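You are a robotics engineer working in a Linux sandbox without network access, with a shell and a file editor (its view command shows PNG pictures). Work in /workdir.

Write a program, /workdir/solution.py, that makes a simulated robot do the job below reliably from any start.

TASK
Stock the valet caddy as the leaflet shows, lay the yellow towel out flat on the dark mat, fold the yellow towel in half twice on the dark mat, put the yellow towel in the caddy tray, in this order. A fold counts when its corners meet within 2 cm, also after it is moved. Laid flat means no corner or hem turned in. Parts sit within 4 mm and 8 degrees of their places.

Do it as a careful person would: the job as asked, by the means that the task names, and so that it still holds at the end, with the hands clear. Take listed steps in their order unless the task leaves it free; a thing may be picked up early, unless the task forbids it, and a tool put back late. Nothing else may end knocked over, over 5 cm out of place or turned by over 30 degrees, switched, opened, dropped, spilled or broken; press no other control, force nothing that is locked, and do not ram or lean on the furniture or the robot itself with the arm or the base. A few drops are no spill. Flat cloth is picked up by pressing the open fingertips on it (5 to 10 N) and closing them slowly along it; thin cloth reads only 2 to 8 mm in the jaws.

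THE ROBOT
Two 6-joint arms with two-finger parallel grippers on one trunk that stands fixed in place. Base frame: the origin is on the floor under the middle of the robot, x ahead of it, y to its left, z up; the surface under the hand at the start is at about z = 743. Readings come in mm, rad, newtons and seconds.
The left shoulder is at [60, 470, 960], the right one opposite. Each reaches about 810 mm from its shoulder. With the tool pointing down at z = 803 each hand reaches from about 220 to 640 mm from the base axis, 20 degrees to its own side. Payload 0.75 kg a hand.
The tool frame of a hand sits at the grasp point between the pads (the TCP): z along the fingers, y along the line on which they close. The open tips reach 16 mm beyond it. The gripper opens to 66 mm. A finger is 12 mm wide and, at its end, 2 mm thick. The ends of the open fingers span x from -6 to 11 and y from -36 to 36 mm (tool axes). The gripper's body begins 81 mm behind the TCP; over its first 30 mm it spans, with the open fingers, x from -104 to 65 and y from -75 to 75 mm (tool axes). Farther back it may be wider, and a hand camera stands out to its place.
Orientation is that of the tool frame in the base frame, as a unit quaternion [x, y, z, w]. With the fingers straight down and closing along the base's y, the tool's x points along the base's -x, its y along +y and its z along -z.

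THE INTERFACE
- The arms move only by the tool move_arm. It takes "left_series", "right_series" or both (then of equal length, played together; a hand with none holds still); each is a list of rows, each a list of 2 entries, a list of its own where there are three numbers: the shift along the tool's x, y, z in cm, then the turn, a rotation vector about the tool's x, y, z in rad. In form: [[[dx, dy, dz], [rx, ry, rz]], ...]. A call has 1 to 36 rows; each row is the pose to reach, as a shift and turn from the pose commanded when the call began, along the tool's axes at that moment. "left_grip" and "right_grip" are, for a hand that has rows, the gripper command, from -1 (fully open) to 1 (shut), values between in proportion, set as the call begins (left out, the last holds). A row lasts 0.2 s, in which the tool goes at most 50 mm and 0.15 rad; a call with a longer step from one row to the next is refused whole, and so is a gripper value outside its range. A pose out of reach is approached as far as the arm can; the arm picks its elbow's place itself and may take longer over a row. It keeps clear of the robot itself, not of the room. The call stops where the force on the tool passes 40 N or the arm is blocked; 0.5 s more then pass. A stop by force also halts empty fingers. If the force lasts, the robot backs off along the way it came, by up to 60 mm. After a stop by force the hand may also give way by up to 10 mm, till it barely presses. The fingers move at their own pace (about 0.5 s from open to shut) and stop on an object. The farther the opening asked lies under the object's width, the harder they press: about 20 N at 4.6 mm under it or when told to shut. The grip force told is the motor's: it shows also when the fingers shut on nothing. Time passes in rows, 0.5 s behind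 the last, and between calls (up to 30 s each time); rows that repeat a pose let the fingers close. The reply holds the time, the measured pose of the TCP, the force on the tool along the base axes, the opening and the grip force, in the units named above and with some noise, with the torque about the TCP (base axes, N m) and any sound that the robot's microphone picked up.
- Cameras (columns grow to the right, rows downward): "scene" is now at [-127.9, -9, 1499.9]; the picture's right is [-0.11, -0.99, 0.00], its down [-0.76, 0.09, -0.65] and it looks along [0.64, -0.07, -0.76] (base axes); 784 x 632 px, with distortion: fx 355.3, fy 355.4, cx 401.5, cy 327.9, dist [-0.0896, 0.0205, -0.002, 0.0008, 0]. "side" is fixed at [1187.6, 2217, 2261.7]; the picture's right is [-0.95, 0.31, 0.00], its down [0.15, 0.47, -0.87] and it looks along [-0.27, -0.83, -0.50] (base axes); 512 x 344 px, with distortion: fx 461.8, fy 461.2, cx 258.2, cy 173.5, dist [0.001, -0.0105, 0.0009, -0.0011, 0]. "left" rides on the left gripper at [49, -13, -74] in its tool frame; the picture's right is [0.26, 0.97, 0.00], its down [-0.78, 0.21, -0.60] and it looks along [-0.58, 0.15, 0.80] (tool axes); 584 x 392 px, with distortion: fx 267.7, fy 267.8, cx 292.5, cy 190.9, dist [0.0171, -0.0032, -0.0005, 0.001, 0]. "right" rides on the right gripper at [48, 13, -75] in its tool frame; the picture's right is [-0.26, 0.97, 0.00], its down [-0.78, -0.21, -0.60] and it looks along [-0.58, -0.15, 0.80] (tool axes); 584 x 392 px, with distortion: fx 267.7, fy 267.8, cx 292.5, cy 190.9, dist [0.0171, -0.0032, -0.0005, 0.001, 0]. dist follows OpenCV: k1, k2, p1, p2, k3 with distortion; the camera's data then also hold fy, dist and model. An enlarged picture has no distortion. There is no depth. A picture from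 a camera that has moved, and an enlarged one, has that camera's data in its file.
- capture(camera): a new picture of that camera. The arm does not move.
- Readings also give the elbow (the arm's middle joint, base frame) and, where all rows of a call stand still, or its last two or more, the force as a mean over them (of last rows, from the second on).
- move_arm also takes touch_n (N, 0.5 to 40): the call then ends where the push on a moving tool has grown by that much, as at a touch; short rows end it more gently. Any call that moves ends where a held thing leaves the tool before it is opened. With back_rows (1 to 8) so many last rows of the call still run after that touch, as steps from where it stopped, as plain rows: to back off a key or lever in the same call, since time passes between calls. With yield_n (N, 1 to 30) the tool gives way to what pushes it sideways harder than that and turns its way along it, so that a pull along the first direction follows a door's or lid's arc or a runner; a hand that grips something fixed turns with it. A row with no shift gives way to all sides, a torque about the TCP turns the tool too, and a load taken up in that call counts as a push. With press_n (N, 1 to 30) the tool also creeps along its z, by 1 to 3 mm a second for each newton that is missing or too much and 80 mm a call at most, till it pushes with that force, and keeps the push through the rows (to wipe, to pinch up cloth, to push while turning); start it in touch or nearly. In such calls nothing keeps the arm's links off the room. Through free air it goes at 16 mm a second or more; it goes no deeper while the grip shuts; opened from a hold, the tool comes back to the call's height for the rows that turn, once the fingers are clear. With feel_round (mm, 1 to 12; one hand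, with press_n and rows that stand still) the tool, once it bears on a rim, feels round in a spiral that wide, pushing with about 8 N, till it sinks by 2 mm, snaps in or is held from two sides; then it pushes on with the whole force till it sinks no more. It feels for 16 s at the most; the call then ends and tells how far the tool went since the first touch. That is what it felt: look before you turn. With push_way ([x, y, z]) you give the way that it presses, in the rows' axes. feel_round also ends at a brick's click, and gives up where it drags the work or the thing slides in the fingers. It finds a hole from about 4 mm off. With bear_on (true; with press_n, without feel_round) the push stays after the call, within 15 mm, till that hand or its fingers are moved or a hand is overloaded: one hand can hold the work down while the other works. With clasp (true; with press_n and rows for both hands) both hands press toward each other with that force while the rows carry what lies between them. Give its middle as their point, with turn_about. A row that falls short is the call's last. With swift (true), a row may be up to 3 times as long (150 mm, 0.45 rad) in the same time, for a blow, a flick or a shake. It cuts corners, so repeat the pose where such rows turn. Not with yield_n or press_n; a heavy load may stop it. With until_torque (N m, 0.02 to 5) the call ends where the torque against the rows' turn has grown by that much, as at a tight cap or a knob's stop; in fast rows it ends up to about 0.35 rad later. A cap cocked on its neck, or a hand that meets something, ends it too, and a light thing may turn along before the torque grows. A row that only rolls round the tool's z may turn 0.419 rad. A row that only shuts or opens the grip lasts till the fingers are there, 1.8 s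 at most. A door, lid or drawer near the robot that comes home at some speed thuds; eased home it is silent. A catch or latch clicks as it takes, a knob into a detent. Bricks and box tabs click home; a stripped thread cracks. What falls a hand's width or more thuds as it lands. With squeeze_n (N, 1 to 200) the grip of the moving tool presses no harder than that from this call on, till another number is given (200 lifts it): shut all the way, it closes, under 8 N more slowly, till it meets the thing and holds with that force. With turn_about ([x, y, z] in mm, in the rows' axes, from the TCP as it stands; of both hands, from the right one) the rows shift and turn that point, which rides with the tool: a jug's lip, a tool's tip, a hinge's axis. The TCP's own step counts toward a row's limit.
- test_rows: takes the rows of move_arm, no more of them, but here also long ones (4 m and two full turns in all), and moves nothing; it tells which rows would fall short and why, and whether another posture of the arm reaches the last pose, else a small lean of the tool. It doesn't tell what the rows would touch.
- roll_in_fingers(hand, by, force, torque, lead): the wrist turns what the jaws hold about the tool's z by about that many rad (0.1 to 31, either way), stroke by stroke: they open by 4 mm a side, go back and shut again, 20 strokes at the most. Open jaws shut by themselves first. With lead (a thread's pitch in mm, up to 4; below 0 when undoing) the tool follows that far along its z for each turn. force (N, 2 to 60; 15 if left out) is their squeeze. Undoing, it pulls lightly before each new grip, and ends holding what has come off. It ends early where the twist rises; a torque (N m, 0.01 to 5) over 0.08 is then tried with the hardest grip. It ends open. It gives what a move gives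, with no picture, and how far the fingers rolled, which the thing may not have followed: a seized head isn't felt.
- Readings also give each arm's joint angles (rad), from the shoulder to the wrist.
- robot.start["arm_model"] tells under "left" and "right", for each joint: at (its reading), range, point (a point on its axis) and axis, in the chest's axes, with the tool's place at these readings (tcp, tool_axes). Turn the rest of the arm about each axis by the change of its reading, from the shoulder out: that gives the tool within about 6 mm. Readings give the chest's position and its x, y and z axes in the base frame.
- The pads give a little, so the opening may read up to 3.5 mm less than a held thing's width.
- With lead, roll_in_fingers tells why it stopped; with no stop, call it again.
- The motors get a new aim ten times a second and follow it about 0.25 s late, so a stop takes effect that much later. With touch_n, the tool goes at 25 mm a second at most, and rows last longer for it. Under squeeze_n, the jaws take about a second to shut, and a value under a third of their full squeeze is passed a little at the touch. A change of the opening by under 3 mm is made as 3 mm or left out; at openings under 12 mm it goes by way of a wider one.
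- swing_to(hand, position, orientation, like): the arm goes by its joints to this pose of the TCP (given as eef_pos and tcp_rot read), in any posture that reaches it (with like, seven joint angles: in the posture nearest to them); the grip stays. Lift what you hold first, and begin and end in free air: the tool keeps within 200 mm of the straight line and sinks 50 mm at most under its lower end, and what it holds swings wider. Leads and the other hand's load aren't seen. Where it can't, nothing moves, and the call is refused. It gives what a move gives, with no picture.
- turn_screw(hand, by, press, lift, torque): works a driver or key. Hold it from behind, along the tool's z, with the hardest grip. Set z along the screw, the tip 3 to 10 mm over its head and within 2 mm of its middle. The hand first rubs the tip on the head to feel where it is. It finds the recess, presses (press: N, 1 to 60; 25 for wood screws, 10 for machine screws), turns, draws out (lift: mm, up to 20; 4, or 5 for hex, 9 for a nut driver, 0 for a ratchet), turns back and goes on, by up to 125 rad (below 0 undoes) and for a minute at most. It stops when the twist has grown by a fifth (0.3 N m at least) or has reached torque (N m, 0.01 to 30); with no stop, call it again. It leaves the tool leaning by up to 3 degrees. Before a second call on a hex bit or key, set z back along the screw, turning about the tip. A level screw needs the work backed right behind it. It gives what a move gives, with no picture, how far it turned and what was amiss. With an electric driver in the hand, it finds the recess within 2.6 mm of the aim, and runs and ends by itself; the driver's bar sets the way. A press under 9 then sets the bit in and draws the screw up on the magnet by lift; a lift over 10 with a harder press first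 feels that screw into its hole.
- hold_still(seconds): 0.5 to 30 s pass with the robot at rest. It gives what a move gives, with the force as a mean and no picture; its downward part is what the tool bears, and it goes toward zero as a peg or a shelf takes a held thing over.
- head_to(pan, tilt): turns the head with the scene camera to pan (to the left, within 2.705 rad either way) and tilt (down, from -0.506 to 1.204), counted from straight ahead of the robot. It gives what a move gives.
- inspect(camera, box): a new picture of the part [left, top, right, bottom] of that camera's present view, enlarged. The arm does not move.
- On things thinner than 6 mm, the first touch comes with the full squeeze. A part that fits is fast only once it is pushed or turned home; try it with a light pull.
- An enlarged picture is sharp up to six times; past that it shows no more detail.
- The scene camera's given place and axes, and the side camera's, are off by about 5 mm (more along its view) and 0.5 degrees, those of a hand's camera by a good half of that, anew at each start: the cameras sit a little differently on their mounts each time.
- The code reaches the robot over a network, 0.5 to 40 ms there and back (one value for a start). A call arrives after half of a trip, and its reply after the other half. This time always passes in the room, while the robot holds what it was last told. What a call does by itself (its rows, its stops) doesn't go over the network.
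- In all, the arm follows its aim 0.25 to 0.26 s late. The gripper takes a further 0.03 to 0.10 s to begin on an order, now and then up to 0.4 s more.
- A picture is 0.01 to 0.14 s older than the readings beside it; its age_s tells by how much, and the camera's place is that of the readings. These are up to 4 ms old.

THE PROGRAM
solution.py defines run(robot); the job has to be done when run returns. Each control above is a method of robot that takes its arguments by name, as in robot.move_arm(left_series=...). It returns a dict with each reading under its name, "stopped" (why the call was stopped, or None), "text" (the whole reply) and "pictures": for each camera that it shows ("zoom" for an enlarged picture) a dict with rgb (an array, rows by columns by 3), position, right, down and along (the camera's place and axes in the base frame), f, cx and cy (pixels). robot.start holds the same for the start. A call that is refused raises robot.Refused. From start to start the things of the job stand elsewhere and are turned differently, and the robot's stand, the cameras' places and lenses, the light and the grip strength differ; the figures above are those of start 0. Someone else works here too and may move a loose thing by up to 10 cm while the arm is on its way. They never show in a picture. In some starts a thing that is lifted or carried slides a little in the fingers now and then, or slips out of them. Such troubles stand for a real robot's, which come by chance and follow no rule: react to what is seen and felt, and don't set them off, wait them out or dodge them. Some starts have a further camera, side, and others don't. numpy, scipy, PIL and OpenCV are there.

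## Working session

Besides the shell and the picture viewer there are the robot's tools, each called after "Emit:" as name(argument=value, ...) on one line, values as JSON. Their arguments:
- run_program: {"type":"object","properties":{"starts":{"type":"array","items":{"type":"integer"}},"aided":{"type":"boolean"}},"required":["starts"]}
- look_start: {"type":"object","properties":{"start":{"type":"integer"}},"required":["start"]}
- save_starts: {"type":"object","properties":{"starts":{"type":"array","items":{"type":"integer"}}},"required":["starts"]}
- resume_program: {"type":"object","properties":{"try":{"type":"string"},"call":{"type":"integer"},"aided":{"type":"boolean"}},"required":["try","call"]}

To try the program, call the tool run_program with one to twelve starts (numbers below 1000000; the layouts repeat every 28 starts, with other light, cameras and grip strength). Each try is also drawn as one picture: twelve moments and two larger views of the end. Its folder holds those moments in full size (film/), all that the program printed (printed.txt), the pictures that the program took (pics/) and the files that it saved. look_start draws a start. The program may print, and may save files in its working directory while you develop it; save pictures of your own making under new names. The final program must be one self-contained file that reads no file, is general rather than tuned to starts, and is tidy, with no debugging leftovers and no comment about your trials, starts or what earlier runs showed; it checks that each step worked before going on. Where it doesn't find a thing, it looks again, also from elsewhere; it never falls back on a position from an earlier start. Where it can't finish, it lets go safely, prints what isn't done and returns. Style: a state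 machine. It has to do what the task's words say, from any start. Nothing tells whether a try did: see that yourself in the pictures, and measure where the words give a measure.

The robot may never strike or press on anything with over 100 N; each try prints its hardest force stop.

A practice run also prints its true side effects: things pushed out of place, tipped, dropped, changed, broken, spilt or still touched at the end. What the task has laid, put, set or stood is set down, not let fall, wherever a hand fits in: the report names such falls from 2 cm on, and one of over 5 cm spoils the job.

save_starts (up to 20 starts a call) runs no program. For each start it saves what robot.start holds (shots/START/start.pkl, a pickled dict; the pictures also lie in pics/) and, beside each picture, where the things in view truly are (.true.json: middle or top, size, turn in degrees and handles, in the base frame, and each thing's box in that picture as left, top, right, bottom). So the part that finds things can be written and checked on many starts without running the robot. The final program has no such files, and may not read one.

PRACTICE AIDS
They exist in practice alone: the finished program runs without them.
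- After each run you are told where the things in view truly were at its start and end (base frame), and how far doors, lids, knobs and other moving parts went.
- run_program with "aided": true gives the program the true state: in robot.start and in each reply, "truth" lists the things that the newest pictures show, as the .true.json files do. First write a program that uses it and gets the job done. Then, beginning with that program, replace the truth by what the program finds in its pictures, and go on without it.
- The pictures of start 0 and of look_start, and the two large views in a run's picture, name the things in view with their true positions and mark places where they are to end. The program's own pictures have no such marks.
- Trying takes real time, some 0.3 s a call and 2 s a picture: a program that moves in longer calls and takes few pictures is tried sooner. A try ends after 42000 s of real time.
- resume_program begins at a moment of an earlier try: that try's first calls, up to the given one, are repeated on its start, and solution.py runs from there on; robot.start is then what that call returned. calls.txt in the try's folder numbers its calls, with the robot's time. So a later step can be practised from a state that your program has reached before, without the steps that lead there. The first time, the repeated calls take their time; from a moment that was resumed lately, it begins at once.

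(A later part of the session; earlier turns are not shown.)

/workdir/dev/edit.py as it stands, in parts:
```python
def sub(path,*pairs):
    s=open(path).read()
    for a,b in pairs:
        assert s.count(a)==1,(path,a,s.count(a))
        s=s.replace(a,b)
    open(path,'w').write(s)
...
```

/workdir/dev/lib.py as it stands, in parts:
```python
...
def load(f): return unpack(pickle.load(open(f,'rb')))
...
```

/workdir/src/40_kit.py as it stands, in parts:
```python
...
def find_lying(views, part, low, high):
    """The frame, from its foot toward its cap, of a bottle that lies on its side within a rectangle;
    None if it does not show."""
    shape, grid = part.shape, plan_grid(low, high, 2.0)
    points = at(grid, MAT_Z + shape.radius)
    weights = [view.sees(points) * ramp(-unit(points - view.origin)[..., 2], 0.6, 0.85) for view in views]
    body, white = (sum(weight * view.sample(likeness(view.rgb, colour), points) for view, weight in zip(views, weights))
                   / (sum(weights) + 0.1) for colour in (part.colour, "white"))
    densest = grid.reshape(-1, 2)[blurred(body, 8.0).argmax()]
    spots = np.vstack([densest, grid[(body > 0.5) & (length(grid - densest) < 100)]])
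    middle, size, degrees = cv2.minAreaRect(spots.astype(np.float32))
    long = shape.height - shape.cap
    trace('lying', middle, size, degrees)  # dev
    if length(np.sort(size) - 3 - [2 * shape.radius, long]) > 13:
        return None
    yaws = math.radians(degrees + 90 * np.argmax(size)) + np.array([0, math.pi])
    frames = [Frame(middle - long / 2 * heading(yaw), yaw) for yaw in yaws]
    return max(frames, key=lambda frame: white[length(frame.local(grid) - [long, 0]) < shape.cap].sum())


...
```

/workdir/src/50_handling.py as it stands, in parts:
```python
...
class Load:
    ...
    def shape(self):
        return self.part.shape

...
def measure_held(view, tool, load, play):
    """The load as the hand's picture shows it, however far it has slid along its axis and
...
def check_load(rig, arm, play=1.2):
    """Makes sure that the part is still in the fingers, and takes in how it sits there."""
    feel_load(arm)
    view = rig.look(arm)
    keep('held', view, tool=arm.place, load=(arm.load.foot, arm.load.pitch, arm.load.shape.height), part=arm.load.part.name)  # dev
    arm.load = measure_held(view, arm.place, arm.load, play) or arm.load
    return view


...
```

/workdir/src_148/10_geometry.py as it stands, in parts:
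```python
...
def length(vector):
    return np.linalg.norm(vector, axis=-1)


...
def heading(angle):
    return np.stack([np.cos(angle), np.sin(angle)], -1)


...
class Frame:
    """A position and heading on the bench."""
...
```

Emit:
resume_program(try="146_start485", call=146, aided=true)

```text
start 485: the program ran to its end; ended at 325 s after 50 calls; force stops 0; side effects: none; picture: runs/149_start485/film.png
truly, at the start (base frame, mm): valet caddy middle [474.0, -373.0, 760.0], turned -56.0 degrees; glass cleaner bottle middle [313.0, 474.0, 800.0], turned -174.0 degrees; wax bottle middle [374.0, 313.0, 800.0], turned -97.0 degrees; wheel cleaner bottle middle [336.0, 559.0, 800.0], turned -101.0 degrees; touch-up paint stick middle [274.0, 347.0, 782.0], turned -16.0 degrees; lacquer stick middle [297.0, 295.0, 782.0], turned -86.0 degrees; door seal stick middle [486.0, 538.0, 782.0], turned -131.0 degrees; lock oil stick middle [337.0, 399.0, 782.0], turned 142.0 degrees; yellow towel middle [581.0, 369.0, 763.0], its own corners [[580.0, 399.0, 741.0], [660.0, 349.0, 741.0], [656.0, 371.0, 770.0], [440.0, 388.0, 743.0]], 24% lying open; dark mat top [435.0, 40.0, 743.0], turned -90.0 degrees; caddy tray top [425.0, -406.0, 744.0], turned -56.0 degrees
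truly, at the end (base frame, mm): valet caddy middle [474.0, -373.0, 760.0], turned -56.0 degrees; glass cleaner bottle middle [541.0, -244.0, 808.0], turned -18.0 degrees; wax bottle middle [579.0, -300.0, 808.0], turned -176.0 degrees; wheel cleaner bottle middle [303.0, 1.0, 803.0], turned -34.0 degrees; touch-up paint stick middle [274.0, 347.0, 782.0], turned -16.0 degrees; lacquer stick middle [297.0, 295.0, 782.0], turned -86.0 degrees; door seal stick middle [486.0, 538.0, 782.0], turned -131.0 degrees; lock oil stick middle [337.0, 399.0, 782.0], turned 142.0 degrees; yellow towel middle [581.0, 369.0, 763.0], its own corners [[580.0, 399.0, 741.0], [660.0, 349.0, 741.0], [656.0, 371.0, 770.0], [440.0, 388.0, 743.0]], 24% lying open; caddy tray top [425.0, -406.0, 744.0], turned -56.0 degrees
```

```bash
cd /workdir; cut -c1-200 runs/149_start485/log.txt | tail -22
```

```text
[148 236s 1r] RESUMED 146_start485:146
[148 236s 1r] SAVED job
[148 236s 1r] == FIND_PARTS
[149 236s 2r] {'name': 'wheel cleaner bottle', 'centre': [293.0, 79.0, 764.0], 'size': [42.0, 42.0, 120.0], 'yaw': -171.0, 'tilt': 90, 'foot_top_z': [740.0, 788.0]}
[157 246s 12r] parts [red,[251.8,141.0],0.07] [black,[269.8,345.0],0.87] [white,[293.8,294.0],0.71] [green,[482.8,534.0],0.75] [purple,[332.8,399.0],0.78]
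[165 259s 25r] parts [red,[284.8,111.0],0.52] [black,[269.8,345.0],0.91] [white,[293.8,291.0],0.84] [green,[482.8,534.0],0.74] [purple,[335.8,396.0],0.78]
[174 274s 41r] parts [red,[284.8,111.0],0.52] [black,[269.8,345.0],0.91] [white,[293.8,291.0],0.84] [green,[482.8,534.0],0.74] [purple,[335.8,396.0],0.78]
[174 274s 41r] lying [291.23,66.28] [44.77,106.91] 8.43
[174 274s 41r] == STAND_UP
[175 274s 44r] {'name': 'wheel cleaner bottle', 'centre': [293.0, 79.0, 764.0], 'size': [42.0, 42.0, 120.0], 'yaw': -171.0, 'tilt': 90, 'foot_top_z': [740.0, 788.0]}
[178 284s 50r]   settle [-0.12,-0.56] 2.25 5.82
[179 292s 56r]   settle [2.12,-1.18] -4.16 6.94
[180 293s 57r]   settle [-0.76,-1.36] -4.31 13.29
[181 295s 59r]   shut 39.40 [59.1,1.1,30.6] [-883.1,0.1,-469.3]
[182 299s 64r]   grip gap 77.75 pitch 1.08 roll -0.91
[183 305s 72r]   grip gap 77.75 pitch 1.08 roll -0.91
[183 305s 72r]   carry at 978.88
[185 310s 79r]   held [0.44,-2.41,0.25,1.23] -6 0.32
[189 317s 87r]   held [-0.46,-3.29,0.13,4.26] 6 0.32
[191 319s 90r]   set [-0.6,0.97,-3.9] [-5.1,5.1,2.3]
[196 325s 96r] {'name': 'wheel cleaner bottle', 'centre': [303.0, 1.0, 803.0], 'size': [42.0, 42.0, 120.0], 'yaw': -34.0, 'tilt': 0, 'foot_top_z': [743.0, 863.0]}
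[196 325s 96r] end
```

```bash
cd /workdir; python3 - <<'EOF'
import sys; sys.path.insert(0,'dev')
from edit import *
K='/workdir/src/40_kit.py'; H='/workdir/src/50_handling.py'
sub(K,("""    long = shape.height - shape.cap
""",""),
("length(np.sort(size) - 3 - [2 * shape.radius, long]) > 13","length(np.sort(size) - [2 * shape.radius + 3, shape.shoulder + shape.radius]) > 13"),
("Frame(middle - long / 2 * heading(yaw), yaw)","Frame(middle - (shape.shoulder / 2 + 2) * heading(yaw), yaw)"),
("- [long, 0]) < shape.cap]","- [shape.height - shape.cap / 2, 0]) < shape.cap]"))
sub(H,("""    arm.load = measure_held(view, arm.place, arm.load, play) or arm.load
""","""    if abs(arm.load.pitch) < 0.6:       # a hand that leans more sees too little of it
        arm.load = measure_held(view, arm.place, arm.load, play) or arm.load
"""))
EOF
cd dev; (for n in 0 3 6 12; do timeout 250 python3 dry2.py $n & done; wait); cd ..; dev/b.sh full; nproc
```

```text
H12b H23n H03b H01b H01n shy (0.6, 0.0) sq 2 2 0 0 [485.0, -110.0] ok 26 [451. -69.] {'O': 1.02, 'A': 0.54}
H01b H12b H03b H01n H23n shy (0.6, 0.0) sq 2 2 0 12 [435.0, -60.0] ok 26 [428. -19.] {'O': 0.92, 'A': 0.54}
H23b H23n H01b H03b H12b H01n shy (0.6, 0.0) sq 3 2 0 3 [385.0, -10.0] ok 28 [419.   0.] {'O': 0.92, 'A': 0.54}
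     ('deck', 'FIND_TOWEL') (4, ('right', [181.0, -195.0, 834.0], 0.97, [-0.2, -0.0]))
H03b H01b H01n H23b H23n H12b shy (0.6, 0.0) sq 2 -2 0 6 [435.0, 40.0] ok 28 [428.   0.] {'O': 0.73, 'A': 0.54}
     ('parts', 'STRETCH') (11, ('right', [576.0, -156.0, 750.0], 0.58, [0.2, 0.1]))
2
```

Emit:
run_program(starts=[532,533,534,535,536,537,538,539,540,541,542,543], aided=true)

```text
start 532: the program ran to its end; ended at 1245 s after 774 calls; force stops 0; side effects: none; picture: runs/150_start532/film.png
truly, at the start (base frame, mm): valet caddy middle [484.0, -532.0, 760.0], turned 27.0 degrees; glass cleaner bottle middle [378.0, 299.0, 800.0], turned 156.0 degrees; wax bottle middle [512.0, 391.0, 800.0], turned -160.0 degrees; wheel cleaner bottle middle [388.0, 218.0, 800.0], turned -94.0 degrees; touch-up paint stick middle [352.0, 128.0, 782.0], turned 45.0 degrees; lacquer stick middle [385.0, 359.0, 782.0], turned -57.0 degrees; door seal stick middle [309.0, 306.0, 782.0], turned 166.0 degrees; lock oil stick middle [405.0, 160.0, 782.0], turned -21.0 degrees; yellow towel middle [598.0, 225.0, 760.0], its own corners [[612.0, 260.0, 741.0], [672.0, 174.0, 741.0], [700.0, 210.0, 757.0], [453.0, 243.0, 741.0]], 25% lying open; dark mat top [485.0, -110.0, 743.0], turned -90.0 degrees; caddy tray top [511.0, -585.0, 744.0], turned 27.0 degrees
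truly, at the end (base frame, mm): valet caddy middle [484.0, -532.0, 760.0], turned 27.0 degrees; glass cleaner bottle middle [364.0, -450.0, 808.0], turned 10.0 degrees; wax bottle middle [426.0, -418.0, 808.0], turned 96.0 degrees; wheel cleaner bottle middle [485.0, -388.0, 808.0], turned -75.0 degrees; touch-up paint stick middle [384.0, -506.0, 790.0], turned 32.0 degrees; lacquer stick middle [429.0, -484.0, 790.0], turned 145.0 degrees; door seal stick middle [474.0, -460.0, 790.0], turned 161.0 degrees; lock oil stick middle [521.0, -435.0, 790.0], turned 13.0 degrees; yellow towel middle [528.0, -588.0, 750.0], its own corners [[498.0, -680.0, 757.0], [495.0, -685.0, 747.0], [501.0, -691.0, 745.0], [510.0, -688.0, 762.0]], 25% lying open; dark mat top [485.0, -110.0, 743.0], turned -90.0 degrees; caddy tray top [511.0, -585.0, 744.0], turned 27.0 degrees
DOUBLE: the towel is not where it was laid
DRAW_OUT: the fingers did not catch the towel
DOUBLE: the towel is not where it was laid
DOUBLE: the towel is not held by a corner
DRAW_OUT: the fingers did not catch the towel

start 533: the program ran to its end; ended at 1192 s after 761 calls; force stops 0; side effects: none; picture: runs/150_start533/film.png
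truly, at the start (base frame, mm): valet caddy middle [439.0, -522.0, 760.0], turned 40.0 degrees; glass cleaner bottle middle [367.0, 435.0, 800.0], turned 121.0 degrees; wax bottle middle [318.0, 204.0, 800.0], turned -105.0 degrees; wheel cleaner bottle middle [328.0, 309.0, 800.0], turned -101.0 degrees; touch-up paint stick middle [248.0, 214.0, 782.0], turned -25.0 degrees; lacquer stick middle [327.0, 373.0, 782.0], turned 0.0 degrees; door seal stick middle [234.0, 355.0, 782.0], turned 169.0 degrees; lock oil stick middle [272.0, 308.0, 782.0], turned 165.0 degrees; yellow towel middle [555.0, 270.0, 762.0], its own corners [[553.0, 299.0, 741.0], [642.0, 264.0, 749.0], [637.0, 253.0, 774.0], [411.0, 285.0, 743.0]], 24% lying open; dark mat top [435.0, -60.0, 743.0], turned -90.0 degrees; caddy tray top [477.0, -567.0, 744.0], turned 40.0 degrees
truly, at the end (base frame, mm): valet caddy middle [439.0, -522.0, 760.0], turned 40.0 degrees; glass cleaner bottle middle [306.0, -468.0, 808.0], turned -4.0 degrees; wax bottle middle [357.0, -425.0, 808.0], turned -174.0 degrees; wheel cleaner bottle middle [411.0, -380.0, 808.0], turned 63.0 degrees; touch-up paint stick middle [337.0, -518.0, 790.0], turned 52.0 degrees; lacquer stick middle [376.0, -486.0, 790.0], turned -152.0 degrees; door seal stick middle [416.0, -454.0, 790.0], turned 177.0 degrees; lock oil stick middle [455.0, -420.0, 790.0], turned -111.0 degrees; yellow towel middle [475.0, -565.0, 755.0], its own corners [[467.0, -671.0, 752.0], [505.0, -634.0, 745.0], [475.0, -684.0, 745.0], [408.0, -557.0, 767.0]], 23% lying open; dark mat top [435.0, -60.0, 743.0], turned -90.0 degrees; caddy tray top [477.0, -567.0, 744.0], turned 40.0 degrees

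start 534: the program ran to its end; ended at 1201 s after 791 calls; force stops 0; side effects: none; picture: runs/150_start534/film.png
truly, at the start (base frame, mm): valet caddy middle [498.0, -536.0, 760.0], turned -1.0 degrees; glass cleaner bottle middle [447.0, 351.0, 800.0], turned -83.0 degrees; wax bottle middle [304.0, 390.0, 800.0], turned -60.0 degrees; wheel cleaner bottle middle [385.0, 222.0, 800.0], turned -67.0 degrees; touch-up paint stick middle [368.0, 289.0, 782.0], turned -71.0 degrees; lacquer stick middle [422.0, 135.0, 782.0], turned 79.0 degrees; door seal stick middle [315.0, 327.0, 782.0], turned -91.0 degrees; lock oil stick middle [297.0, 192.0, 782.0], turned -91.0 degrees; yellow towel middle [597.0, 261.0, 761.0], its own corners [[603.0, 282.0, 745.0], [673.0, 209.0, 753.0], [617.0, 219.0, 775.0], [480.0, 362.0, 741.0]], 27% lying open; dark mat top [485.0, -110.0, 743.0], turned -90.0 degrees; caddy tray top [496.0, -595.0, 744.0], turned -1.0 degrees
truly, at the end (base frame, mm): valet caddy middle [498.0, -536.0, 760.0], turned -1.0 degrees; glass cleaner bottle middle [431.0, -408.0, 808.0], turned -179.0 degrees; wax bottle middle [500.0, -408.0, 808.0], turned -134.0 degrees; wheel cleaner bottle middle [567.0, -410.0, 808.0], turned -146.0 degrees; touch-up paint stick middle [421.0, -466.0, 790.0], turned -119.0 degrees; lacquer stick middle [474.0, -468.0, 790.0], turned 88.0 degrees; door seal stick middle [525.0, -468.0, 790.0], turned -96.0 degrees; lock oil stick middle [576.0, -469.0, 790.0], turned -71.0 degrees; yellow towel middle [505.0, -620.0, 752.0], its own corners [[435.0, -690.0, 764.0], [453.0, -692.0, 745.0], [434.0, -692.0, 745.0], [433.0, -691.0, 759.0]], 24% lying open; dark mat top [485.0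, -110.0, 743.0], turned -90.0 degrees; caddy tray top [497.0, -595.0, 744.0], turned -1.0 degrees
HAND_OVER: a part is not in the fingers

start 535: the program ran to its end; ended at 1257 s after 806 calls; force stops 0; side effects: none; picture: runs/150_start535/film.png
truly, at the start (base frame, mm): valet caddy middle [388.0, -419.0, 760.0], turned -96.0 degrees; glass cleaner bottle middle [223.0, 265.0, 800.0], turned 141.0 degrees; wax bottle middle [310.0, 257.0, 800.0], turned -130.0 degrees; wheel cleaner bottle middle [218.0, 481.0, 800.0], turned -55.0 degrees; touch-up paint stick middle [288.0, 331.0, 782.0], turned -143.0 degrees; lacquer stick middle [192.0, 346.0, 782.0], turned 170.0 degrees; door seal stick middle [320.0, 520.0, 782.0], turned -83.0 degrees; lock oil stick middle [383.0, 431.0, 782.0], turned 105.0 degrees; yellow towel middle [491.0, 307.0, 760.0], its own corners [[504.0, 342.0, 741.0], [582.0, 278.0, 774.0], [580.0, 320.0, 769.0], [343.0, 269.0, 742.0]], 28% lying open; dark mat top [385.0, -10.0, 743.0], turned -90.0 degrees; caddy tray top [329.0, -413.0, 744.0], turned -96.0 degrees
truly, at the end (base frame, mm): valet caddy middle [388.0, -419.0, 760.0], turned -96.0 degrees; glass cleaner bottle middle [521.0, -365.0, 808.0], turned -33.0 degrees; wax bottle middle [514.0, -431.0, 808.0], turned 163.0 degrees; wheel cleaner bottle middle [507.0, -499.0, 808.0], turned -135.0 degrees; touch-up paint stick middle [463.0, -350.0, 790.0], turned 109.0 degrees; lacquer stick middle [459.0, -401.0, 790.0], turned -127.0 degrees; door seal stick middle [454.0, -451.0, 790.0], turned 143.0 degrees; lock oil stick middle [449.0, -503.0, 790.0], turned -7.0 degrees; yellow towel middle [393.0, 21.0, 745.0], its own corners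 [[308.0, -146.0, 748.0], [301.0, 145.0, 764.0], [503.0, 191.0, 744.0], [556.0, -113.0, 758.0]], 84% lying open; dark mat top [385.0, -10.0, 743.0], turned -90.0 degrees; caddy tray top [329.0, -413.0, 744.0], turned -96.0 degrees
DOUBLE: the towel is not where it was laid
DOUBLE: the towel is not held by a corner

start 536: the program ran to its end; ended at 1037 s after 669 calls; force stops 0; side effects: none; picture: runs/150_start536/film.png
truly, at the start (base frame, mm): valet caddy middle [420.0, -564.0, 760.0], turned -47.0 degrees; glass cleaner bottle middle [329.0, 307.0, 800.0], turned -85.0 degrees; wax bottle middle [303.0, 135.0, 800.0], turned -50.0 degrees; wheel cleaner bottle middle [309.0, 224.0, 800.0], turned -102.0 degrees; touch-up paint stick middle [435.0, 355.0, 782.0], turned 176.0 degrees; lacquer stick middle [310.0, 398.0, 782.0], turned 10.0 degrees; door seal stick middle [240.0, 232.0, 782.0], turned -13.0 degrees; lock oil stick middle [396.0, 410.0, 782.0], turned -148.0 degrees; yellow towel middle [501.0, 238.0, 758.0], its own corners [[481.0, 268.0, 742.0], [577.0, 173.0, 762.0], [555.0, 165.0, 769.0], [373.0, 314.0, 741.0]], 31% lying open; dark mat top [435.0, -110.0, 743.0], turned -90.0 degrees; caddy tray top [377.0, -605.0, 744.0], turned -47.0 degrees
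truly, at the end (base frame, mm): valet caddy middle [420.0, -564.0, 760.0], turned -47.0 degrees; glass cleaner bottle middle [466.0, -427.0, 808.0], turned 173.0 degrees; wax bottle middle [513.0, -477.0, 808.0], turned 137.0 degrees; wheel cleaner bottle middle [561.0, -527.0, 808.0], turned -146.0 degrees; touch-up paint stick middle [418.0, -463.0, 790.0], turned 104.0 degrees; lacquer stick middle [452.0, -499.0, 790.0], turned -22.0 degrees; door seal stick middle [488.0, -536.0, 790.0], turned -17.0 degrees; lock oil stick middle [522.0, -573.0, 790.0], turned -173.0 degrees; yellow towel middle [374.0, -613.0, 749.0], its own corners [[268.0, -602.0, 754.0], [270.0, -598.0, 745.0], [269.0, -599.0, 746.0], [268.0, -604.0, 747.0]], 25% lying open; dark mat top [435.0, -110.0, 743.0], turned -90.0 degrees; caddy tray top [377.0, -605.0, 744.0], turned -47.0 degrees

start 537: the program ran to its end; ended at 1087 s after 699 calls; force stops 0; side effects: none; picture: runs/150_start537/film.png
truly, at the start (base frame, mm): valet caddy middle [531.0, -583.0, 760.0], turned -31.0 degrees; glass cleaner bottle middle [467.0, 308.0, 800.0], turned -119.0 degrees; wax bottle middle [324.0, 342.0, 800.0], turned -11.0 degrees; wheel cleaner bottle middle [360.0, 181.0, 800.0], turned 109.0 degrees; touch-up paint stick middle [394.0, 265.0, 782.0], turned -8.0 degrees; lacquer stick middle [330.0, 115.0, 782.0], turned 87.0 degrees; door seal stick middle [343.0, 266.0, 782.0], turned 169.0 degrees; lock oil stick middle [389.0, 118.0, 782.0], turned 159.0 degrees; yellow towel middle [602.0, 248.0, 759.0], its own corners [[578.0, 275.0, 741.0], [691.0, 199.0, 759.0], [647.0, 211.0, 779.0], [491.0, 319.0, 748.0]], 28% lying open; dark mat top [485.0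, -160.0, 743.0], turned -90.0 degrees; caddy tray top [501.0, -634.0, 744.0], turned -31.0 degrees
truly, at the end (base frame, mm): valet caddy middle [531.0, -583.0, 760.0], turned -31.0 degrees; glass cleaner bottle middle [536.0, -439.0, 808.0], turned 140.0 degrees; wax bottle middle [596.0, -472.0, 808.0], turned -108.0 degrees; wheel cleaner bottle middle [654.0, -507.0, 808.0], turned 167.0 degrees; touch-up paint stick middle [499.0, -485.0, 790.0], turned -86.0 degrees; lacquer stick middle [544.0, -511.0, 790.0], turned 56.0 degrees; door seal stick middle [587.0, -537.0, 790.0], turned 119.0 degrees; lock oil stick middle [631.0, -564.0, 790.0], turned 147.0 degrees; yellow towel middle [492.0, -642.0, 752.0], its own corners [[407.0, -643.0, 754.0], [417.0, -675.0, 745.0], [378.0, -655.0, 745.0], [384.0, -658.0, 759.0]], 25% lying open; dark mat top [485.0, -160.0, 743.0], turned -90.0 degrees; caddy tray top [501.0, -634.0, 744.0], turned -31.0 degrees

start 538: the program ran to its end; ended at 1106 s after 722 calls; force stops 0; side effects: none; picture: runs/150_start538/film.png
truly, at the start (base frame, mm): valet caddy middle [467.0, -399.0, 760.0], turned -69.0 degrees; glass cleaner bottle middle [425.0, 508.0, 800.0], turned -137.0 degrees; wax bottle middle [380.0, 303.0, 800.0], turned -114.0 degrees; wheel cleaner bottle middle [337.0, 534.0, 800.0], turned 111.0 degrees; touch-up paint stick middle [298.0, 329.0, 782.0], turned 84.0 degrees; lacquer stick middle [251.0, 454.0, 782.0], turned -164.0 degrees; door seal stick middle [250.0, 288.0, 782.0], turned 157.0 degrees; lock oil stick middle [332.0, 416.0, 782.0], turned 85.0 degrees; yellow towel middle [593.0, 409.0, 760.0], its own corners [[589.0, 421.0, 743.0], [666.0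, 361.0, 750.0], [615.0, 404.0, 771.0], [452.0, 466.0, 741.0]], 27% lying open; dark mat top [435.0, 40.0, 743.0], turned -90.0 degrees; caddy tray top [411.0, -420.0, 744.0], turned -69.0 degrees
truly, at the end (base frame, mm): valet caddy middle [467.0, -399.0, 760.0], turned -69.0 degrees; glass cleaner bottle middle [561.0, -292.0, 808.0], turned -62.0 degrees; wax bottle middle [587.0, -355.0, 808.0], turned 159.0 degrees; wheel cleaner bottle middle [609.0, -419.0, 808.0], turned 51.0 degrees; touch-up paint stick middle [504.0, -304.0, 790.0], turned 27.0 degrees; lacquer stick middle [522.0, -351.0, 790.0], turned 162.0 degrees; door seal stick middle [539.0, -399.0, 790.0], turned 172.0 degrees; lock oil stick middle [557.0, -446.0, 790.0], turned 34.0 degrees; yellow towel middle [392.0, -426.0, 749.0], its own corners [[295.0, -387.0, 750.0], [296.0, -389.0, 745.0], [295.0, -387.0, 747.0], [294.0, -384.0, 748.0]], 25% lying open; dark mat top [435.0, 40.0, 743.0], turned -90.0 degrees; caddy tray top [411.0, -420.0, 744.0], turned -69.0 degrees

start 539: the program ran to its end; ended at 1064 s after 715 calls; force stops 0; side effects: none; picture: runs/150_start539/film.png
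truly, at the start (base frame, mm): valet caddy middle [491.0, -479.0, 760.0], turned -83.0 degrees; glass cleaner bottle middle [484.0, 398.0, 800.0], turned 154.0 degrees; wax bottle middle [370.0, 147.0, 800.0], turned -99.0 degrees; wheel cleaner bottle middle [388.0, 262.0, 800.0], turned -90.0 degrees; touch-up paint stick middle [312.0, 276.0, 782.0], turned -94.0 degrees; lacquer stick middle [289.0, 210.0, 782.0], turned -128.0 degrees; door seal stick middle [415.0, 381.0, 782.0], turned 9.0 degrees; lock oil stick middle [308.0, 348.0, 782.0], turned 55.0 degrees; yellow towel middle [589.0, 223.0, 756.0], its own corners [[570.0, 248.0, 741.0], [676.0, 176.0, 758.0], [661.0, 144.0, 747.0], [441.0, 284.0, 741.0]], 34% lying open; dark mat top [485.0, -110.0, 743.0], turned -90.0 degrees; caddy tray top [432.0, -486.0, 744.0], turned -83.0 degrees
truly, at the end (base frame, mm): valet caddy middle [490.0, -479.0, 760.0], turned -83.0 degrees; glass cleaner bottle middle [608.0, -395.0, 808.0], turned -20.0 degrees; wax bottle middle [616.0, -464.0, 808.0], turned -177.0 degrees; wheel cleaner bottle middle [624.0, -531.0, 808.0], turned -120.0 degrees; touch-up paint stick middle [548.0, -394.0, 790.0], turned 152.0 degrees; lacquer stick middle [554.0, -445.0, 790.0], turned -170.0 degrees; door seal stick middle [561.0, -497.0, 790.0], turned -126.0 degrees; lock oil stick middle [567.0, -547.0, 790.0], turned -29.0 degrees; yellow towel middle [415.0, -495.0, 750.0], its own corners [[331.0, -463.0, 768.0], [333.0, -429.0, 745.0], [328.0, -463.0, 776.0], [329.0, -447.0, 751.0]], 26% lying open; dark mat top [485.0, -110.0, 743.0], turned -90.0 degrees; caddy tray top [432.0, -487.0, 744.0], turned -83.0 degrees

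start 540: the program ran to its end; ended at 1145 s after 755 calls; force stops 0; side effects: none; picture: runs/150_start540/film.png
truly, at the start (base frame, mm): valet caddy middle [418.0, -484.0, 760.0], turned 16.0 degrees; glass cleaner bottle middle [352.0, 355.0, 800.0], turned -101.0 degrees; wax bottle middle [267.0, 320.0, 800.0], turned 60.0 degrees; wheel cleaner bottle middle [342.0, 247.0, 800.0], turned -127.0 degrees; touch-up paint stick middle [411.0, 451.0, 782.0], turned -54.0 degrees; lacquer stick middle [260.0, 202.0, 782.0], turned -94.0 degrees; door seal stick middle [275.0, 434.0, 782.0], turned -127.0 degrees; lock oil stick middle [251.0, 258.0, 782.0], turned -72.0 degrees; yellow towel middle [545.0, 288.0, 758.0], its own corners [[516.0, 324.0, 747.0], [651.0, 238.0, 764.0], [570.0, 306.0, 780.0], [425.0, 338.0, 741.0]], 27% lying open; dark mat top [435.0, -60.0, 743.0], turned -90.0 degrees; caddy tray top [434.0, -541.0, 744.0], turned 16.0 degrees
truly, at the end (base frame, mm): valet caddy middle [418.0, -484.0, 760.0], turned 16.0 degrees; glass cleaner bottle middle [317.0, -382.0, 808.0], turned 171.0 degrees; wax bottle middle [382.0, -362.0, 808.0], turned 62.0 degrees; wheel cleaner bottle middle [447.0, -343.0, 808.0], turned -112.0 degrees; touch-up paint stick middle [325.0, -440.0, 790.0], turned -118.0 degrees; lacquer stick middle [375.0, -425.0, 790.0], turned -47.0 degrees; door seal stick middle [423.0, -411.0, 790.0], turned 44.0 degrees; lock oil stick middle [473.0, -398.0, 790.0], turned -5.0 degrees; yellow towel middle [435.0, -553.0, 750.0], its own corners [[412.0, -640.0, 759.0], [380.0, -645.0, 745.0], [382.0, -647.0, 746.0], [380.0, -650.0, 747.0]], 26% lying open; dark mat top [435.0, -60.0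, 743.0], turned -90.0 degrees; caddy tray top [435.0, -541.0, 744.0], turned 16.0 degrees
HAND_OVER: a carry ended early: stopped in row 8 (left hand): the held thing left the tool; the commanded pose is now the measured one

start 541: the program ran to its end; ended at 1131 s after 737 calls; force stops 0; side effects: none; picture: runs/150_start541/film.png
truly, at the start (base frame, mm): valet caddy middle [474.0, -373.0, 760.0], turned -56.0 degrees; glass cleaner bottle middle [313.0, 474.0, 800.0], turned -174.0 degrees; wax bottle middle [374.0, 313.0, 800.0], turned -97.0 degrees; wheel cleaner bottle middle [336.0, 559.0, 800.0], turned -101.0 degrees; touch-up paint stick middle [274.0, 347.0, 782.0], turned -16.0 degrees; lacquer stick middle [297.0, 295.0, 782.0], turned -86.0 degrees; door seal stick middle [486.0, 538.0, 782.0], turned -131.0 degrees; lock oil stick middle [337.0, 399.0, 782.0], turned 142.0 degrees; yellow towel middle [581.0, 369.0, 763.0], its own corners [[580.0, 399.0, 741.0], [660.0, 349.0, 741.0], [656.0, 371.0, 770.0], [440.0, 388.0, 743.0]], 24% lying open; dark mat top [435.0, 40.0, 743.0], turned -90.0 degrees; caddy tray top [425.0, -406.0, 744.0], turned -56.0 degrees
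truly, at the end (base frame, mm): valet caddy middle [474.0, -373.0, 760.0], turned -56.0 degrees; glass cleaner bottle middle [541.0, -246.0, 808.0], turned -25.0 degrees; wax bottle middle [580.0, -301.0, 808.0], turned -178.0 degrees; wheel cleaner bottle middle [618.0, -357.0, 808.0], turned -143.0 degrees; touch-up paint stick middle [487.0, -272.0, 790.0], turned -147.0 degrees; lacquer stick middle [517.0, -314.0, 790.0], turned -119.0 degrees; door seal stick middle [545.0, -356.0, 790.0], turned 117.0 degrees; lock oil stick middle [573.0, -398.0, 790.0], turned 60.0 degrees; yellow towel middle [416.0, -406.0, 752.0], its own corners [[315.0, -395.0, 763.0], [321.0, -365.0, 745.0], [313.0, -389.0, 745.0], [314.0, -375.0, 749.0]], 24% lying open; dark mat top [435.0, 40.0, 743.0], turned -90.0 degrees; caddy tray top [425.0, -406.0, 744.0], turned -56.0 degrees

start 542: the program ran to its end; ended at 1059 s after 680 calls; force stops 0; side effects: none; picture: runs/150_start542/film.png
truly, at the start (base frame, mm): valet caddy middle [502.0, -479.0, 760.0], turned -169.0 degrees; glass cleaner bottle middle [393.0, 438.0, 800.0], turned -73.0 degrees; wax bottle middle [359.0, 197.0, 800.0], turned -104.0 degrees; wheel cleaner bottle middle [327.0, 273.0, 800.0], turned -110.0 degrees; touch-up paint stick middle [303.0, 379.0, 782.0], turned -118.0 degrees; lacquer stick middle [279.0, 164.0, 782.0], turned 142.0 degrees; door seal stick middle [555.0, 165.0, 782.0], turned 46.0 degrees; lock oil stick middle [241.0, 288.0, 782.0], turned -48.0 degrees; yellow towel middle [543.0, 358.0, 758.0], its own corners [[552.0, 365.0, 742.0], [621.0, 284.0, 762.0], [581.0, 283.0, 757.0], [409.0, 425.0, 741.0]], 30% lying open; dark mat top [435.0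, -60.0, 743.0], turned -90.0 degrees; caddy tray top [491.0, -421.0, 744.0], turned -169.0 degrees
truly, at the end (base frame, mm): valet caddy middle [502.0, -479.0, 760.0], turned -169.0 degrees; glass cleaner bottle middle [593.0, -591.0, 808.0], turned 27.0 degrees; wax bottle middle [526.0, -605.0, 808.0], turned 45.0 degrees; wheel cleaner bottle middle [458.0, -616.0, 808.0], turned 147.0 degrees; touch-up paint stick middle [590.0, -533.0, 790.0], turned 11.0 degrees; lacquer stick middle [540.0, -542.0, 790.0], turned -5.0 degrees; door seal stick middle [491.0, -551.0, 790.0], turned -95.0 degrees; lock oil stick middle [440.0, -561.0, 790.0], turned -128.0 degrees; yellow towel middle [488.0, -409.0, 750.0], its own corners [[533.0, -321.0, 757.0], [537.0, -316.0, 745.0], [515.0, -318.0, 745.0], [529.0, -315.0, 762.0]], 25% lying open; dark mat top [435.0, -60.0, 743.0], turned -90.0 degrees; caddy tray top [491.0, -421.0, 744.0], turned -169.0 degrees

start 543: the program ran to its end; ended at 936 s after 597 calls; force stops 0; side effects: none; picture: runs/150_start543/film.png
truly, at the start (base frame, mm): valet caddy middle [420.0, -424.0, 760.0], turned 2.0 degrees; glass cleaner bottle middle [310.0, 481.0, 800.0], turned 83.0 degrees; wax bottle middle [337.0, 301.0, 800.0], turned -98.0 degrees; wheel cleaner bottle middle [327.0, 362.0, 800.0], turned -5.0 degrees; touch-up paint stick middle [391.0, 547.0, 782.0], turned -110.0 degrees; lacquer stick middle [249.0, 292.0, 782.0], turned 141.0 degrees; door seal stick middle [284.0, 423.0, 782.0], turned -159.0 degrees; lock oil stick middle [241.0, 368.0, 782.0], turned 156.0 degrees; yellow towel middle [559.0, 409.0, 760.0], its own corners [[542.0, 449.0, 748.0], [644.0, 395.0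, 741.0], [564.0, 388.0, 791.0], [449.0, 488.0, 741.0]], 27% lying open; dark mat top [435.0, 40.0, 743.0], turned -90.0 degrees; caddy tray top [422.0, -483.0, 744.0], turned 2.0 degrees; valet leaflet middle [743.0, -206.0, 873.0], turned -106.0 degrees
truly, at the end (base frame, mm): valet caddy middle [420.0, -424.0, 760.0], turned 2.0 degrees; glass cleaner bottle middle [347.0, -299.0, 808.0], turned -58.0 degrees; wax bottle middle [415.0, -297.0, 808.0], turned 96.0 degrees; wheel cleaner bottle middle [482.0, -294.0, 808.0], turned 34.0 degrees; touch-up paint stick middle [340.0, -358.0, 790.0], turned 156.0 degrees; lacquer stick middle [392.0, -358.0, 790.0], turned 176.0 degrees; door seal stick middle [444.0, -355.0, 790.0], turned 149.0 degrees; lock oil stick middle [493.0, -354.0, 790.0], turned -144.0 degrees; yellow towel middle [381.0, -76.0, 751.0], its own corners [[324.0, 13.0, 748.0], [469.0, -138.0, 744.0], [457.0, -173.0, 743.0], [449.0, -180.0, 757.0]], 29% lying open; dark mat top [435.0, 40.0, 743.0], turned -90.0 degrees; caddy tray top [422.0, -483.0, 744.0], turned 2.0 degrees; valet leaflet middle [743.0, -206.0, 873.0], turned -106.0 degrees
MATCH_AGAIN: the second fold is not even
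MATCH_AGAIN: the second fold is not even
MATCH_AGAIN: the second fold is not even
```

```bash
cd /workdir/dev; python3 sq.py 150; for s in 532 533 534 536 537 538 539 540 541 542 543; do echo -n "$s: "; grep -h "FOLD \|FOLD2\|FINAL\|TRAY" ../runs/150_start$s/log.txt | grep -v "==" | sed 's/^\[[^]]*\] //' | tr '\n' ' ' | cut -c1-420; echo; done
```

```text
532 D !it was laid D !catch the towel D !it was laid D !by a corner D !catch the towel D O 567:99 F1 MATCH_ONCE F2 MATCH_AGAIN ST C DONE 2582r
533 D O 459:91 STRETCH 491:96 STRETCH 521:98 F1 MATCH_ONCE F2 MATCH_AGAIN ST C DONE 2403r
534 !in the fingers D O 503:99 STROKE 526:99 F1 MATCH_ONCE F2 MATCH_AGAIN ST C DONE 2459r
535 D !it was laid D !by a corner D O 598:92 STRETCH 630:92 STRETCH 664:92 STRETCH 696:90 S 733:90 STRETCH 767:96 T 806:84 2327r
536 D O 467:98 F1 MATCH_ONCE F2 MATCH_AGAIN ST C DONE 2127r
537 D O 464:92 STRETCH 489:97 F1 MATCH_ONCE F2 MATCH_AGAIN ST C DONE 2162r
538 D O 476:100 F1 MATCH_ONCE F2 MATCH_AGAIN ST C DONE 2273r
539 D O 464:98 F1 MATCH_ONCE F2 MATCH_AGAIN ST C DONE 2172r
540 !the measured one D O 502:95 STRETCH 534:99 F1 MATCH_ONCE F2 MATCH_AGAIN ST C DONE 2236r
541 D O 466:94 STRETCH 501:98 F1 MATCH_ONCE F2 MATCH_AGAIN ST C DONE 2285r
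542 D O 474:97 F1 MATCH_ONCE F2 MATCH_AGAIN ST C DONE 2015r
543 D O 469:99 F1 MATCH_ONCE F2 MATCH_AGAIN !is not even MATCH_AGAIN !is not even MATCH_AGAIN !is not even 1758r
532: FOLD turned [297.0,297.0,4.0,4.0,298.0,297.0] FOLD rough [26.0,19.0,15.0,11.0,22.0,18.0] FOLD2 [27.0,18.0,18.0,11.0,19.0,15.0] FOLD held [29.0,20.0,20.0,11.0,19.0,15.0] 5.30 -0.00 FOLD in [27.0,24.0,21.0,5.0,19.0,17.0] TRAY [6.8,-10.7] [27.0,24.0,21.0,5.0,19.0,17.0] FINAL [12.0,17.0,15.0,9.0,21.0,19.0] 

533: FOLD turned [313.0,316.0,61.0,20.0,276.0,276.0] FOLD rough [17.0,14.0,133.0,9.0,137.0,140.0] FOLD2 [11.0,12.0,134.0,12.0,136.0,142.0] FOLD held [10.0,11.0,108.0,10.0,112.0,117.0] 8.40 -0.00 FOLD in [59.0,27.0,102.0,54.0,110.0,125.0] TRAY [-2.4,-6.8] [59.0,24.0,124.0,55.0,127.0,144.0] FINAL [53.0,17.0,129.0,58.0,126.0,145.0] 

534: FOLD turned [311.0,306.0,24.0,13.0,316.0,311.0] FOLD rough [29.0,25.0,5.0,6.0,28.0,24.0] FOLD2 [18.0,16.0,3.0,2.0,15.0,13.0] FOLD held [17.0,16.0,3.0,3.0,16.0,14.0] 4.00 -0.00 FOLD in [48.0,20.0,8.0,34.0,42.0,13.0] TRAY [0.5,-12.5] [48.0,18.0,7.0,34.0,42.0,13.0] FINAL [26.0,19.0,5.0,19.0,24.0,14.0] 

536: FOLD turned [306.0,307.0,31.0,4.0,309.0,310.0] FOLD rough [10.0,9.0,8.0,2.0,4.0,3.0] FOLD2 [11.0,8.0,4.0,4.0,10.0,6.0] FOLD held [13.0,8.0,5.0,8.0,13.0,6.0] 4.40 -0.00 FOLD in [11.0,10.0,4.0,2.0,8.0,7.0] TRAY [0.4,-10.1] [11.0,10.0,5.0,1.0,7.0,6.0] FINAL [10.0,9.0,7.0,2.0,7.0,5.0] 

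537: FOLD turned [306.0,311.0,3.0,9.0,309.0,314.0] FOLD rough [52.0,38.0,31.0,28.0,33.0,15.0] FOLD2 [50.0,37.0,33.0,29.0,30.0,9.0] FOLD held [48.0,35.0,33.0,31.0,31.0,9.0] 6.90 -0.00 FOLD in [43.0,47.0,33.0,39.0,32.0,17.0] TRAY [-2.5,-17.1] [44.0,47.0,32.0,39.0,34.0,17.0] FINAL [35.0,33.0,28.0,44.0,40.0,16.0] 

538: FOLD turned [316.0,320.0,17.0,7.0,312.0,316.0] FOLD rough [15.0,13.0,9.0,6.0,7.0,10.0] FOLD2 [15.0,10.0,10.0,7.0,5.0,3.0] FOLD held [12.0,9.0,8.0,8.0,5.0,4.0] 3.70 0.00 FOLD in [34.0,35.0,39.0,26.0,34.0,8.0] TRAY [-2.4,-13.4] [45.0,20.0,12.0,25.0,33.0,8.0] FINAL [5.0,3.0,4.0,3.0,6.0,3.0] 

539: FOLD turned [315.0,327.0,18.0,12.0,303.0,315.0] FOLD rough [19.0,29.0,15.0,11.0,13.0,23.0] FOLD2 [6.0,15.0,18.0,12.0,14.0,23.0] FOLD held [5.0,15.0,17.0,13.0,13.0,22.0] 3.10 0.00 FOLD in [28.0,28.0,12.0,32.0,18.0,33.0] TRAY [4.0,-6.8] [27.0,27.0,12.0,32.0,18.0,32.0] FINAL [41.0,9.0,23.0,46.0,19.0,30.0] 

540: FOLD turned [316.0,327.0,16.0,21.0,305.0,317.0] FOLD rough [27.0,35.0,25.0,11.0,5.0,15.0] FOLD2 [19.0,27.0,25.0,14.0,7.0,14.0] FOLD held [18.0,26.0,23.0,14.0,7.0,15.0] 3.10 -0.00 FOLD in [33.0,31.0,28.0,3.0,6.0,6.0] TRAY [-4.1,-8.7] [33.0,31.0,28.0,2.0,6.0,6.0] FINAL [35.0,33.0,36.0,3.0,5.0,4.0] 

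541: FOLD turned [307.0,314.0,10.0,16.0,311.0,318.0] FOLD rough [23.0,27.0,18.0,24.0,7.0,24.0] FOLD2 [18.0,23.0,12.0,26.0,9.0,23.0] FOLD held [16.0,23.0,9.0,29.0,10.0,25.0] 3.40 0.00 FOLD in [26.0,21.0,18.0,23.0,8.0,18.0] TRAY [-5.2,-6.5] [26.0,19.0,18.0,23.0,8.0,18.0] FINAL [35.0,19.0,24.0,25.0,13.0,15.0] 

542: FOLD turned [309.0,309.0,5.0,7.0,314.0,314.0] FOLD rough [13.0,17.0,13.0,5.0,5.0,5.0] FOLD2 [9.0,11.0,7.0,7.0,8.0,4.0] FOLD held [8.0,11.0,7.0,6.0,7.0,5.0] 3.70 0.00 FOLD in [17.0,18.0,11.0,17.0,8.0,12.0] TRAY [3.4,-10.2] [16.0,19.0,10.0,17.0,8.0,12.0] FINAL [14.0,22.0,9.0,22.0,19.0,22.0] 

543: FOLD turned [301.0,312.0,11.0,21.0,294.0,304.0] 
```

```bash
cd /workdir/dev; sed -n 1,200p hooks.py | grep -n "def fold_dist" -A14; grep -n "def towel" -A12 hooks.py; grep -n "def sweep_truth" -A10 hooks.py; cat t3.py | head -40
```

```text
75:def fold_dist(c):
76-    d=length(c[:,None]-c[None]); return np.round(d[np.triu_indices(4,1)])
77-def closeup(rig,arm,p,tag='close',half=45):
78-    try:
79-        pl=arm.viewpoints(p,260,HOVER_Z-20)[0]; rig.travel(arm,pl,height=HOVER_Z,opening=FULL_OPENING,pause=2)
80-    except (Trouble,IndexError) as t: trace('no closeup',t); return
81-    v=rig.look(arm); P=np.array(p)+half*np.array([[1,1,0],[1,-1,0],[-1,1,0],[-1,-1,0],[0,0,.6]]); keep(tag,rig.enlarge(arm,v,P),p=p)
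82-def sweep_truth(outwards):
83-    T=refresh_truth()
84-    if not T: return ''
85-    d=Dev.before[:,:2]-Dev.before[:,:2].mean(0); L=np.array(T['yellow towel']['own_corners'])[[int((d@w).argmax()) for w in ([1,-1],[-1,-1],[-1,1],[1,1])]]
86-    tip=Dev.rig.right.place.tip
87-    return ' '.join('L%d(%s,z%d)'%(i+1,','.join('%d'%round(v) for v in outwards@(p-tip)[:2]),round(p[2]-MAT_Z)) for i,p in enumerate(L) if length(p-tip)<150)
88-_rig_init=Rig.__init__
89-def _rig_new(s,r): _rig_init(s,r); Dev.rig=s
60:def towel(tag=''):
61-    T=refresh_truth(); t=T['yellow towel']; c=np.array(t['own_corners'])
62-    trace('TOWEL',tag,c,'open',t['lies_open'],'top',t['top_z'],{k:v for k,v in t.items() if k not in('name','centre','corners','top_z','own_corners','lies_open','box')})
63-    return c
64-def save_job(job,name='job'):
65-    rig=job.rig
66-    d=dict(start={k:v for k,v in Dev.cur.start.items() if k!='pictures'},arms=[dict(offsets=a.offsets,mount=a.mount,lag=a.lag,gains=a.gains) for a in rig.arms],
67-           mat=(job.mat.origin,job.mat.yaw),caddy=(job.caddy.origin,job.caddy.yaw) if job.caddy else None,n=Dev.cur.n,first=Dev.first)
68-    _pickle.dump(d,open(name+'.pkl','wb')); trace('SAVED',name)
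69-def scene(mat,tag,z=800.,h=(260,330,80)): return snap(tag,at(mat.origin+[0,40],z),h)
70-def jaws(rig,arm,tag='jaws'):
71-    if not Dev.jaws: return
72-    u,w=(292+(35 if arm.name=='left' else -35)*0,150)
82:def sweep_truth(outwards):
83-    T=refresh_truth()
84-    if not T: return ''
85-    d=Dev.before[:,:2]-Dev.before[:,:2].mean(0); L=np.array(T['yellow towel']['own_corners'])[[int((d@w).argmax()) for w in ([1,-1],[-1,-1],[-1,1],[1,1])]]
86-    tip=Dev.rig.right.place.tip
87-    return ' '.join('L%d(%s,z%d)'%(i+1,','.join('%d'%round(v) for v in outwards@(p-tip)[:2]),round(p[2]-MAT_Z)) for i,p in enumerate(L) if length(p-tip)<150)
88-_rig_init=Rig.__init__
89-def _rig_new(s,r): _rig_init(s,r); Dev.rig=s
90-Rig.__init__=_rig_new
91-def hanging(rig,arm,dz):
92-    snap('hang',arm.place.tip-[0,0,dz],(90,90,70)); keep('hang',rig.look(arm))
import glob,re,numpy as np,sys
for n in sys.argv[1:]:
  for r in sorted(glob.glob(f'/workdir/runs/{n}_start*')):
    row=None
    for l in open(r+'/log.txt'):
        if 'TOWEL before' in l:
            B=np.array(eval(re.search(r'\[\[.*?\]\]',l)[0])); d=B[:,:2]-B[:,:2].mean(0); I=[int((d@w).argmax()) for w in ([1,-1],[-1,-1],[-1,1],[1,1])]
        if '== FOLD_AGAIN' in l: row=[r[-12:]]
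        if row is None: continue
        if 'ERR scooped' in l: row.append(l.split()[-2][0]+l.split()[-1][:-1])
        m=re.search(r'TOWEL (held|pulled|rough|fold2|tray|tidied) (\[\[.*?\]\])',l)
        if m:
            C=np.array(eval(m[2]))[I]; f=lambda v:'%d,%d'%(-v[1],v[0])
            if m[1]=='held': row.append('z3,4=%d,%d far(%s)'%(C[2,2]-743,C[3,2]-743,f(C[1]-C[0])))
            elif m[1]=='pulled': row.append('>(%s)'%f(C[1]-C[0]))
            elif m[1]=='fold2': row.append('F2 '+' '.join(f(c-C[0]) for c in C[1:])+' z%d'%(C[3,2]-743))
            else:
                D=C[:,None]-C; row.append('%s %d/%d'%(m[1],np.linalg.norm(D[...,:2],axis=2).max(),np.linalg.norm(D,axis=2).max()))
        if 'TROUBLE' in l or '== DONE' in l or l.strip().endswith('] end'): print(*row,l.split()[-1]); row=None
```

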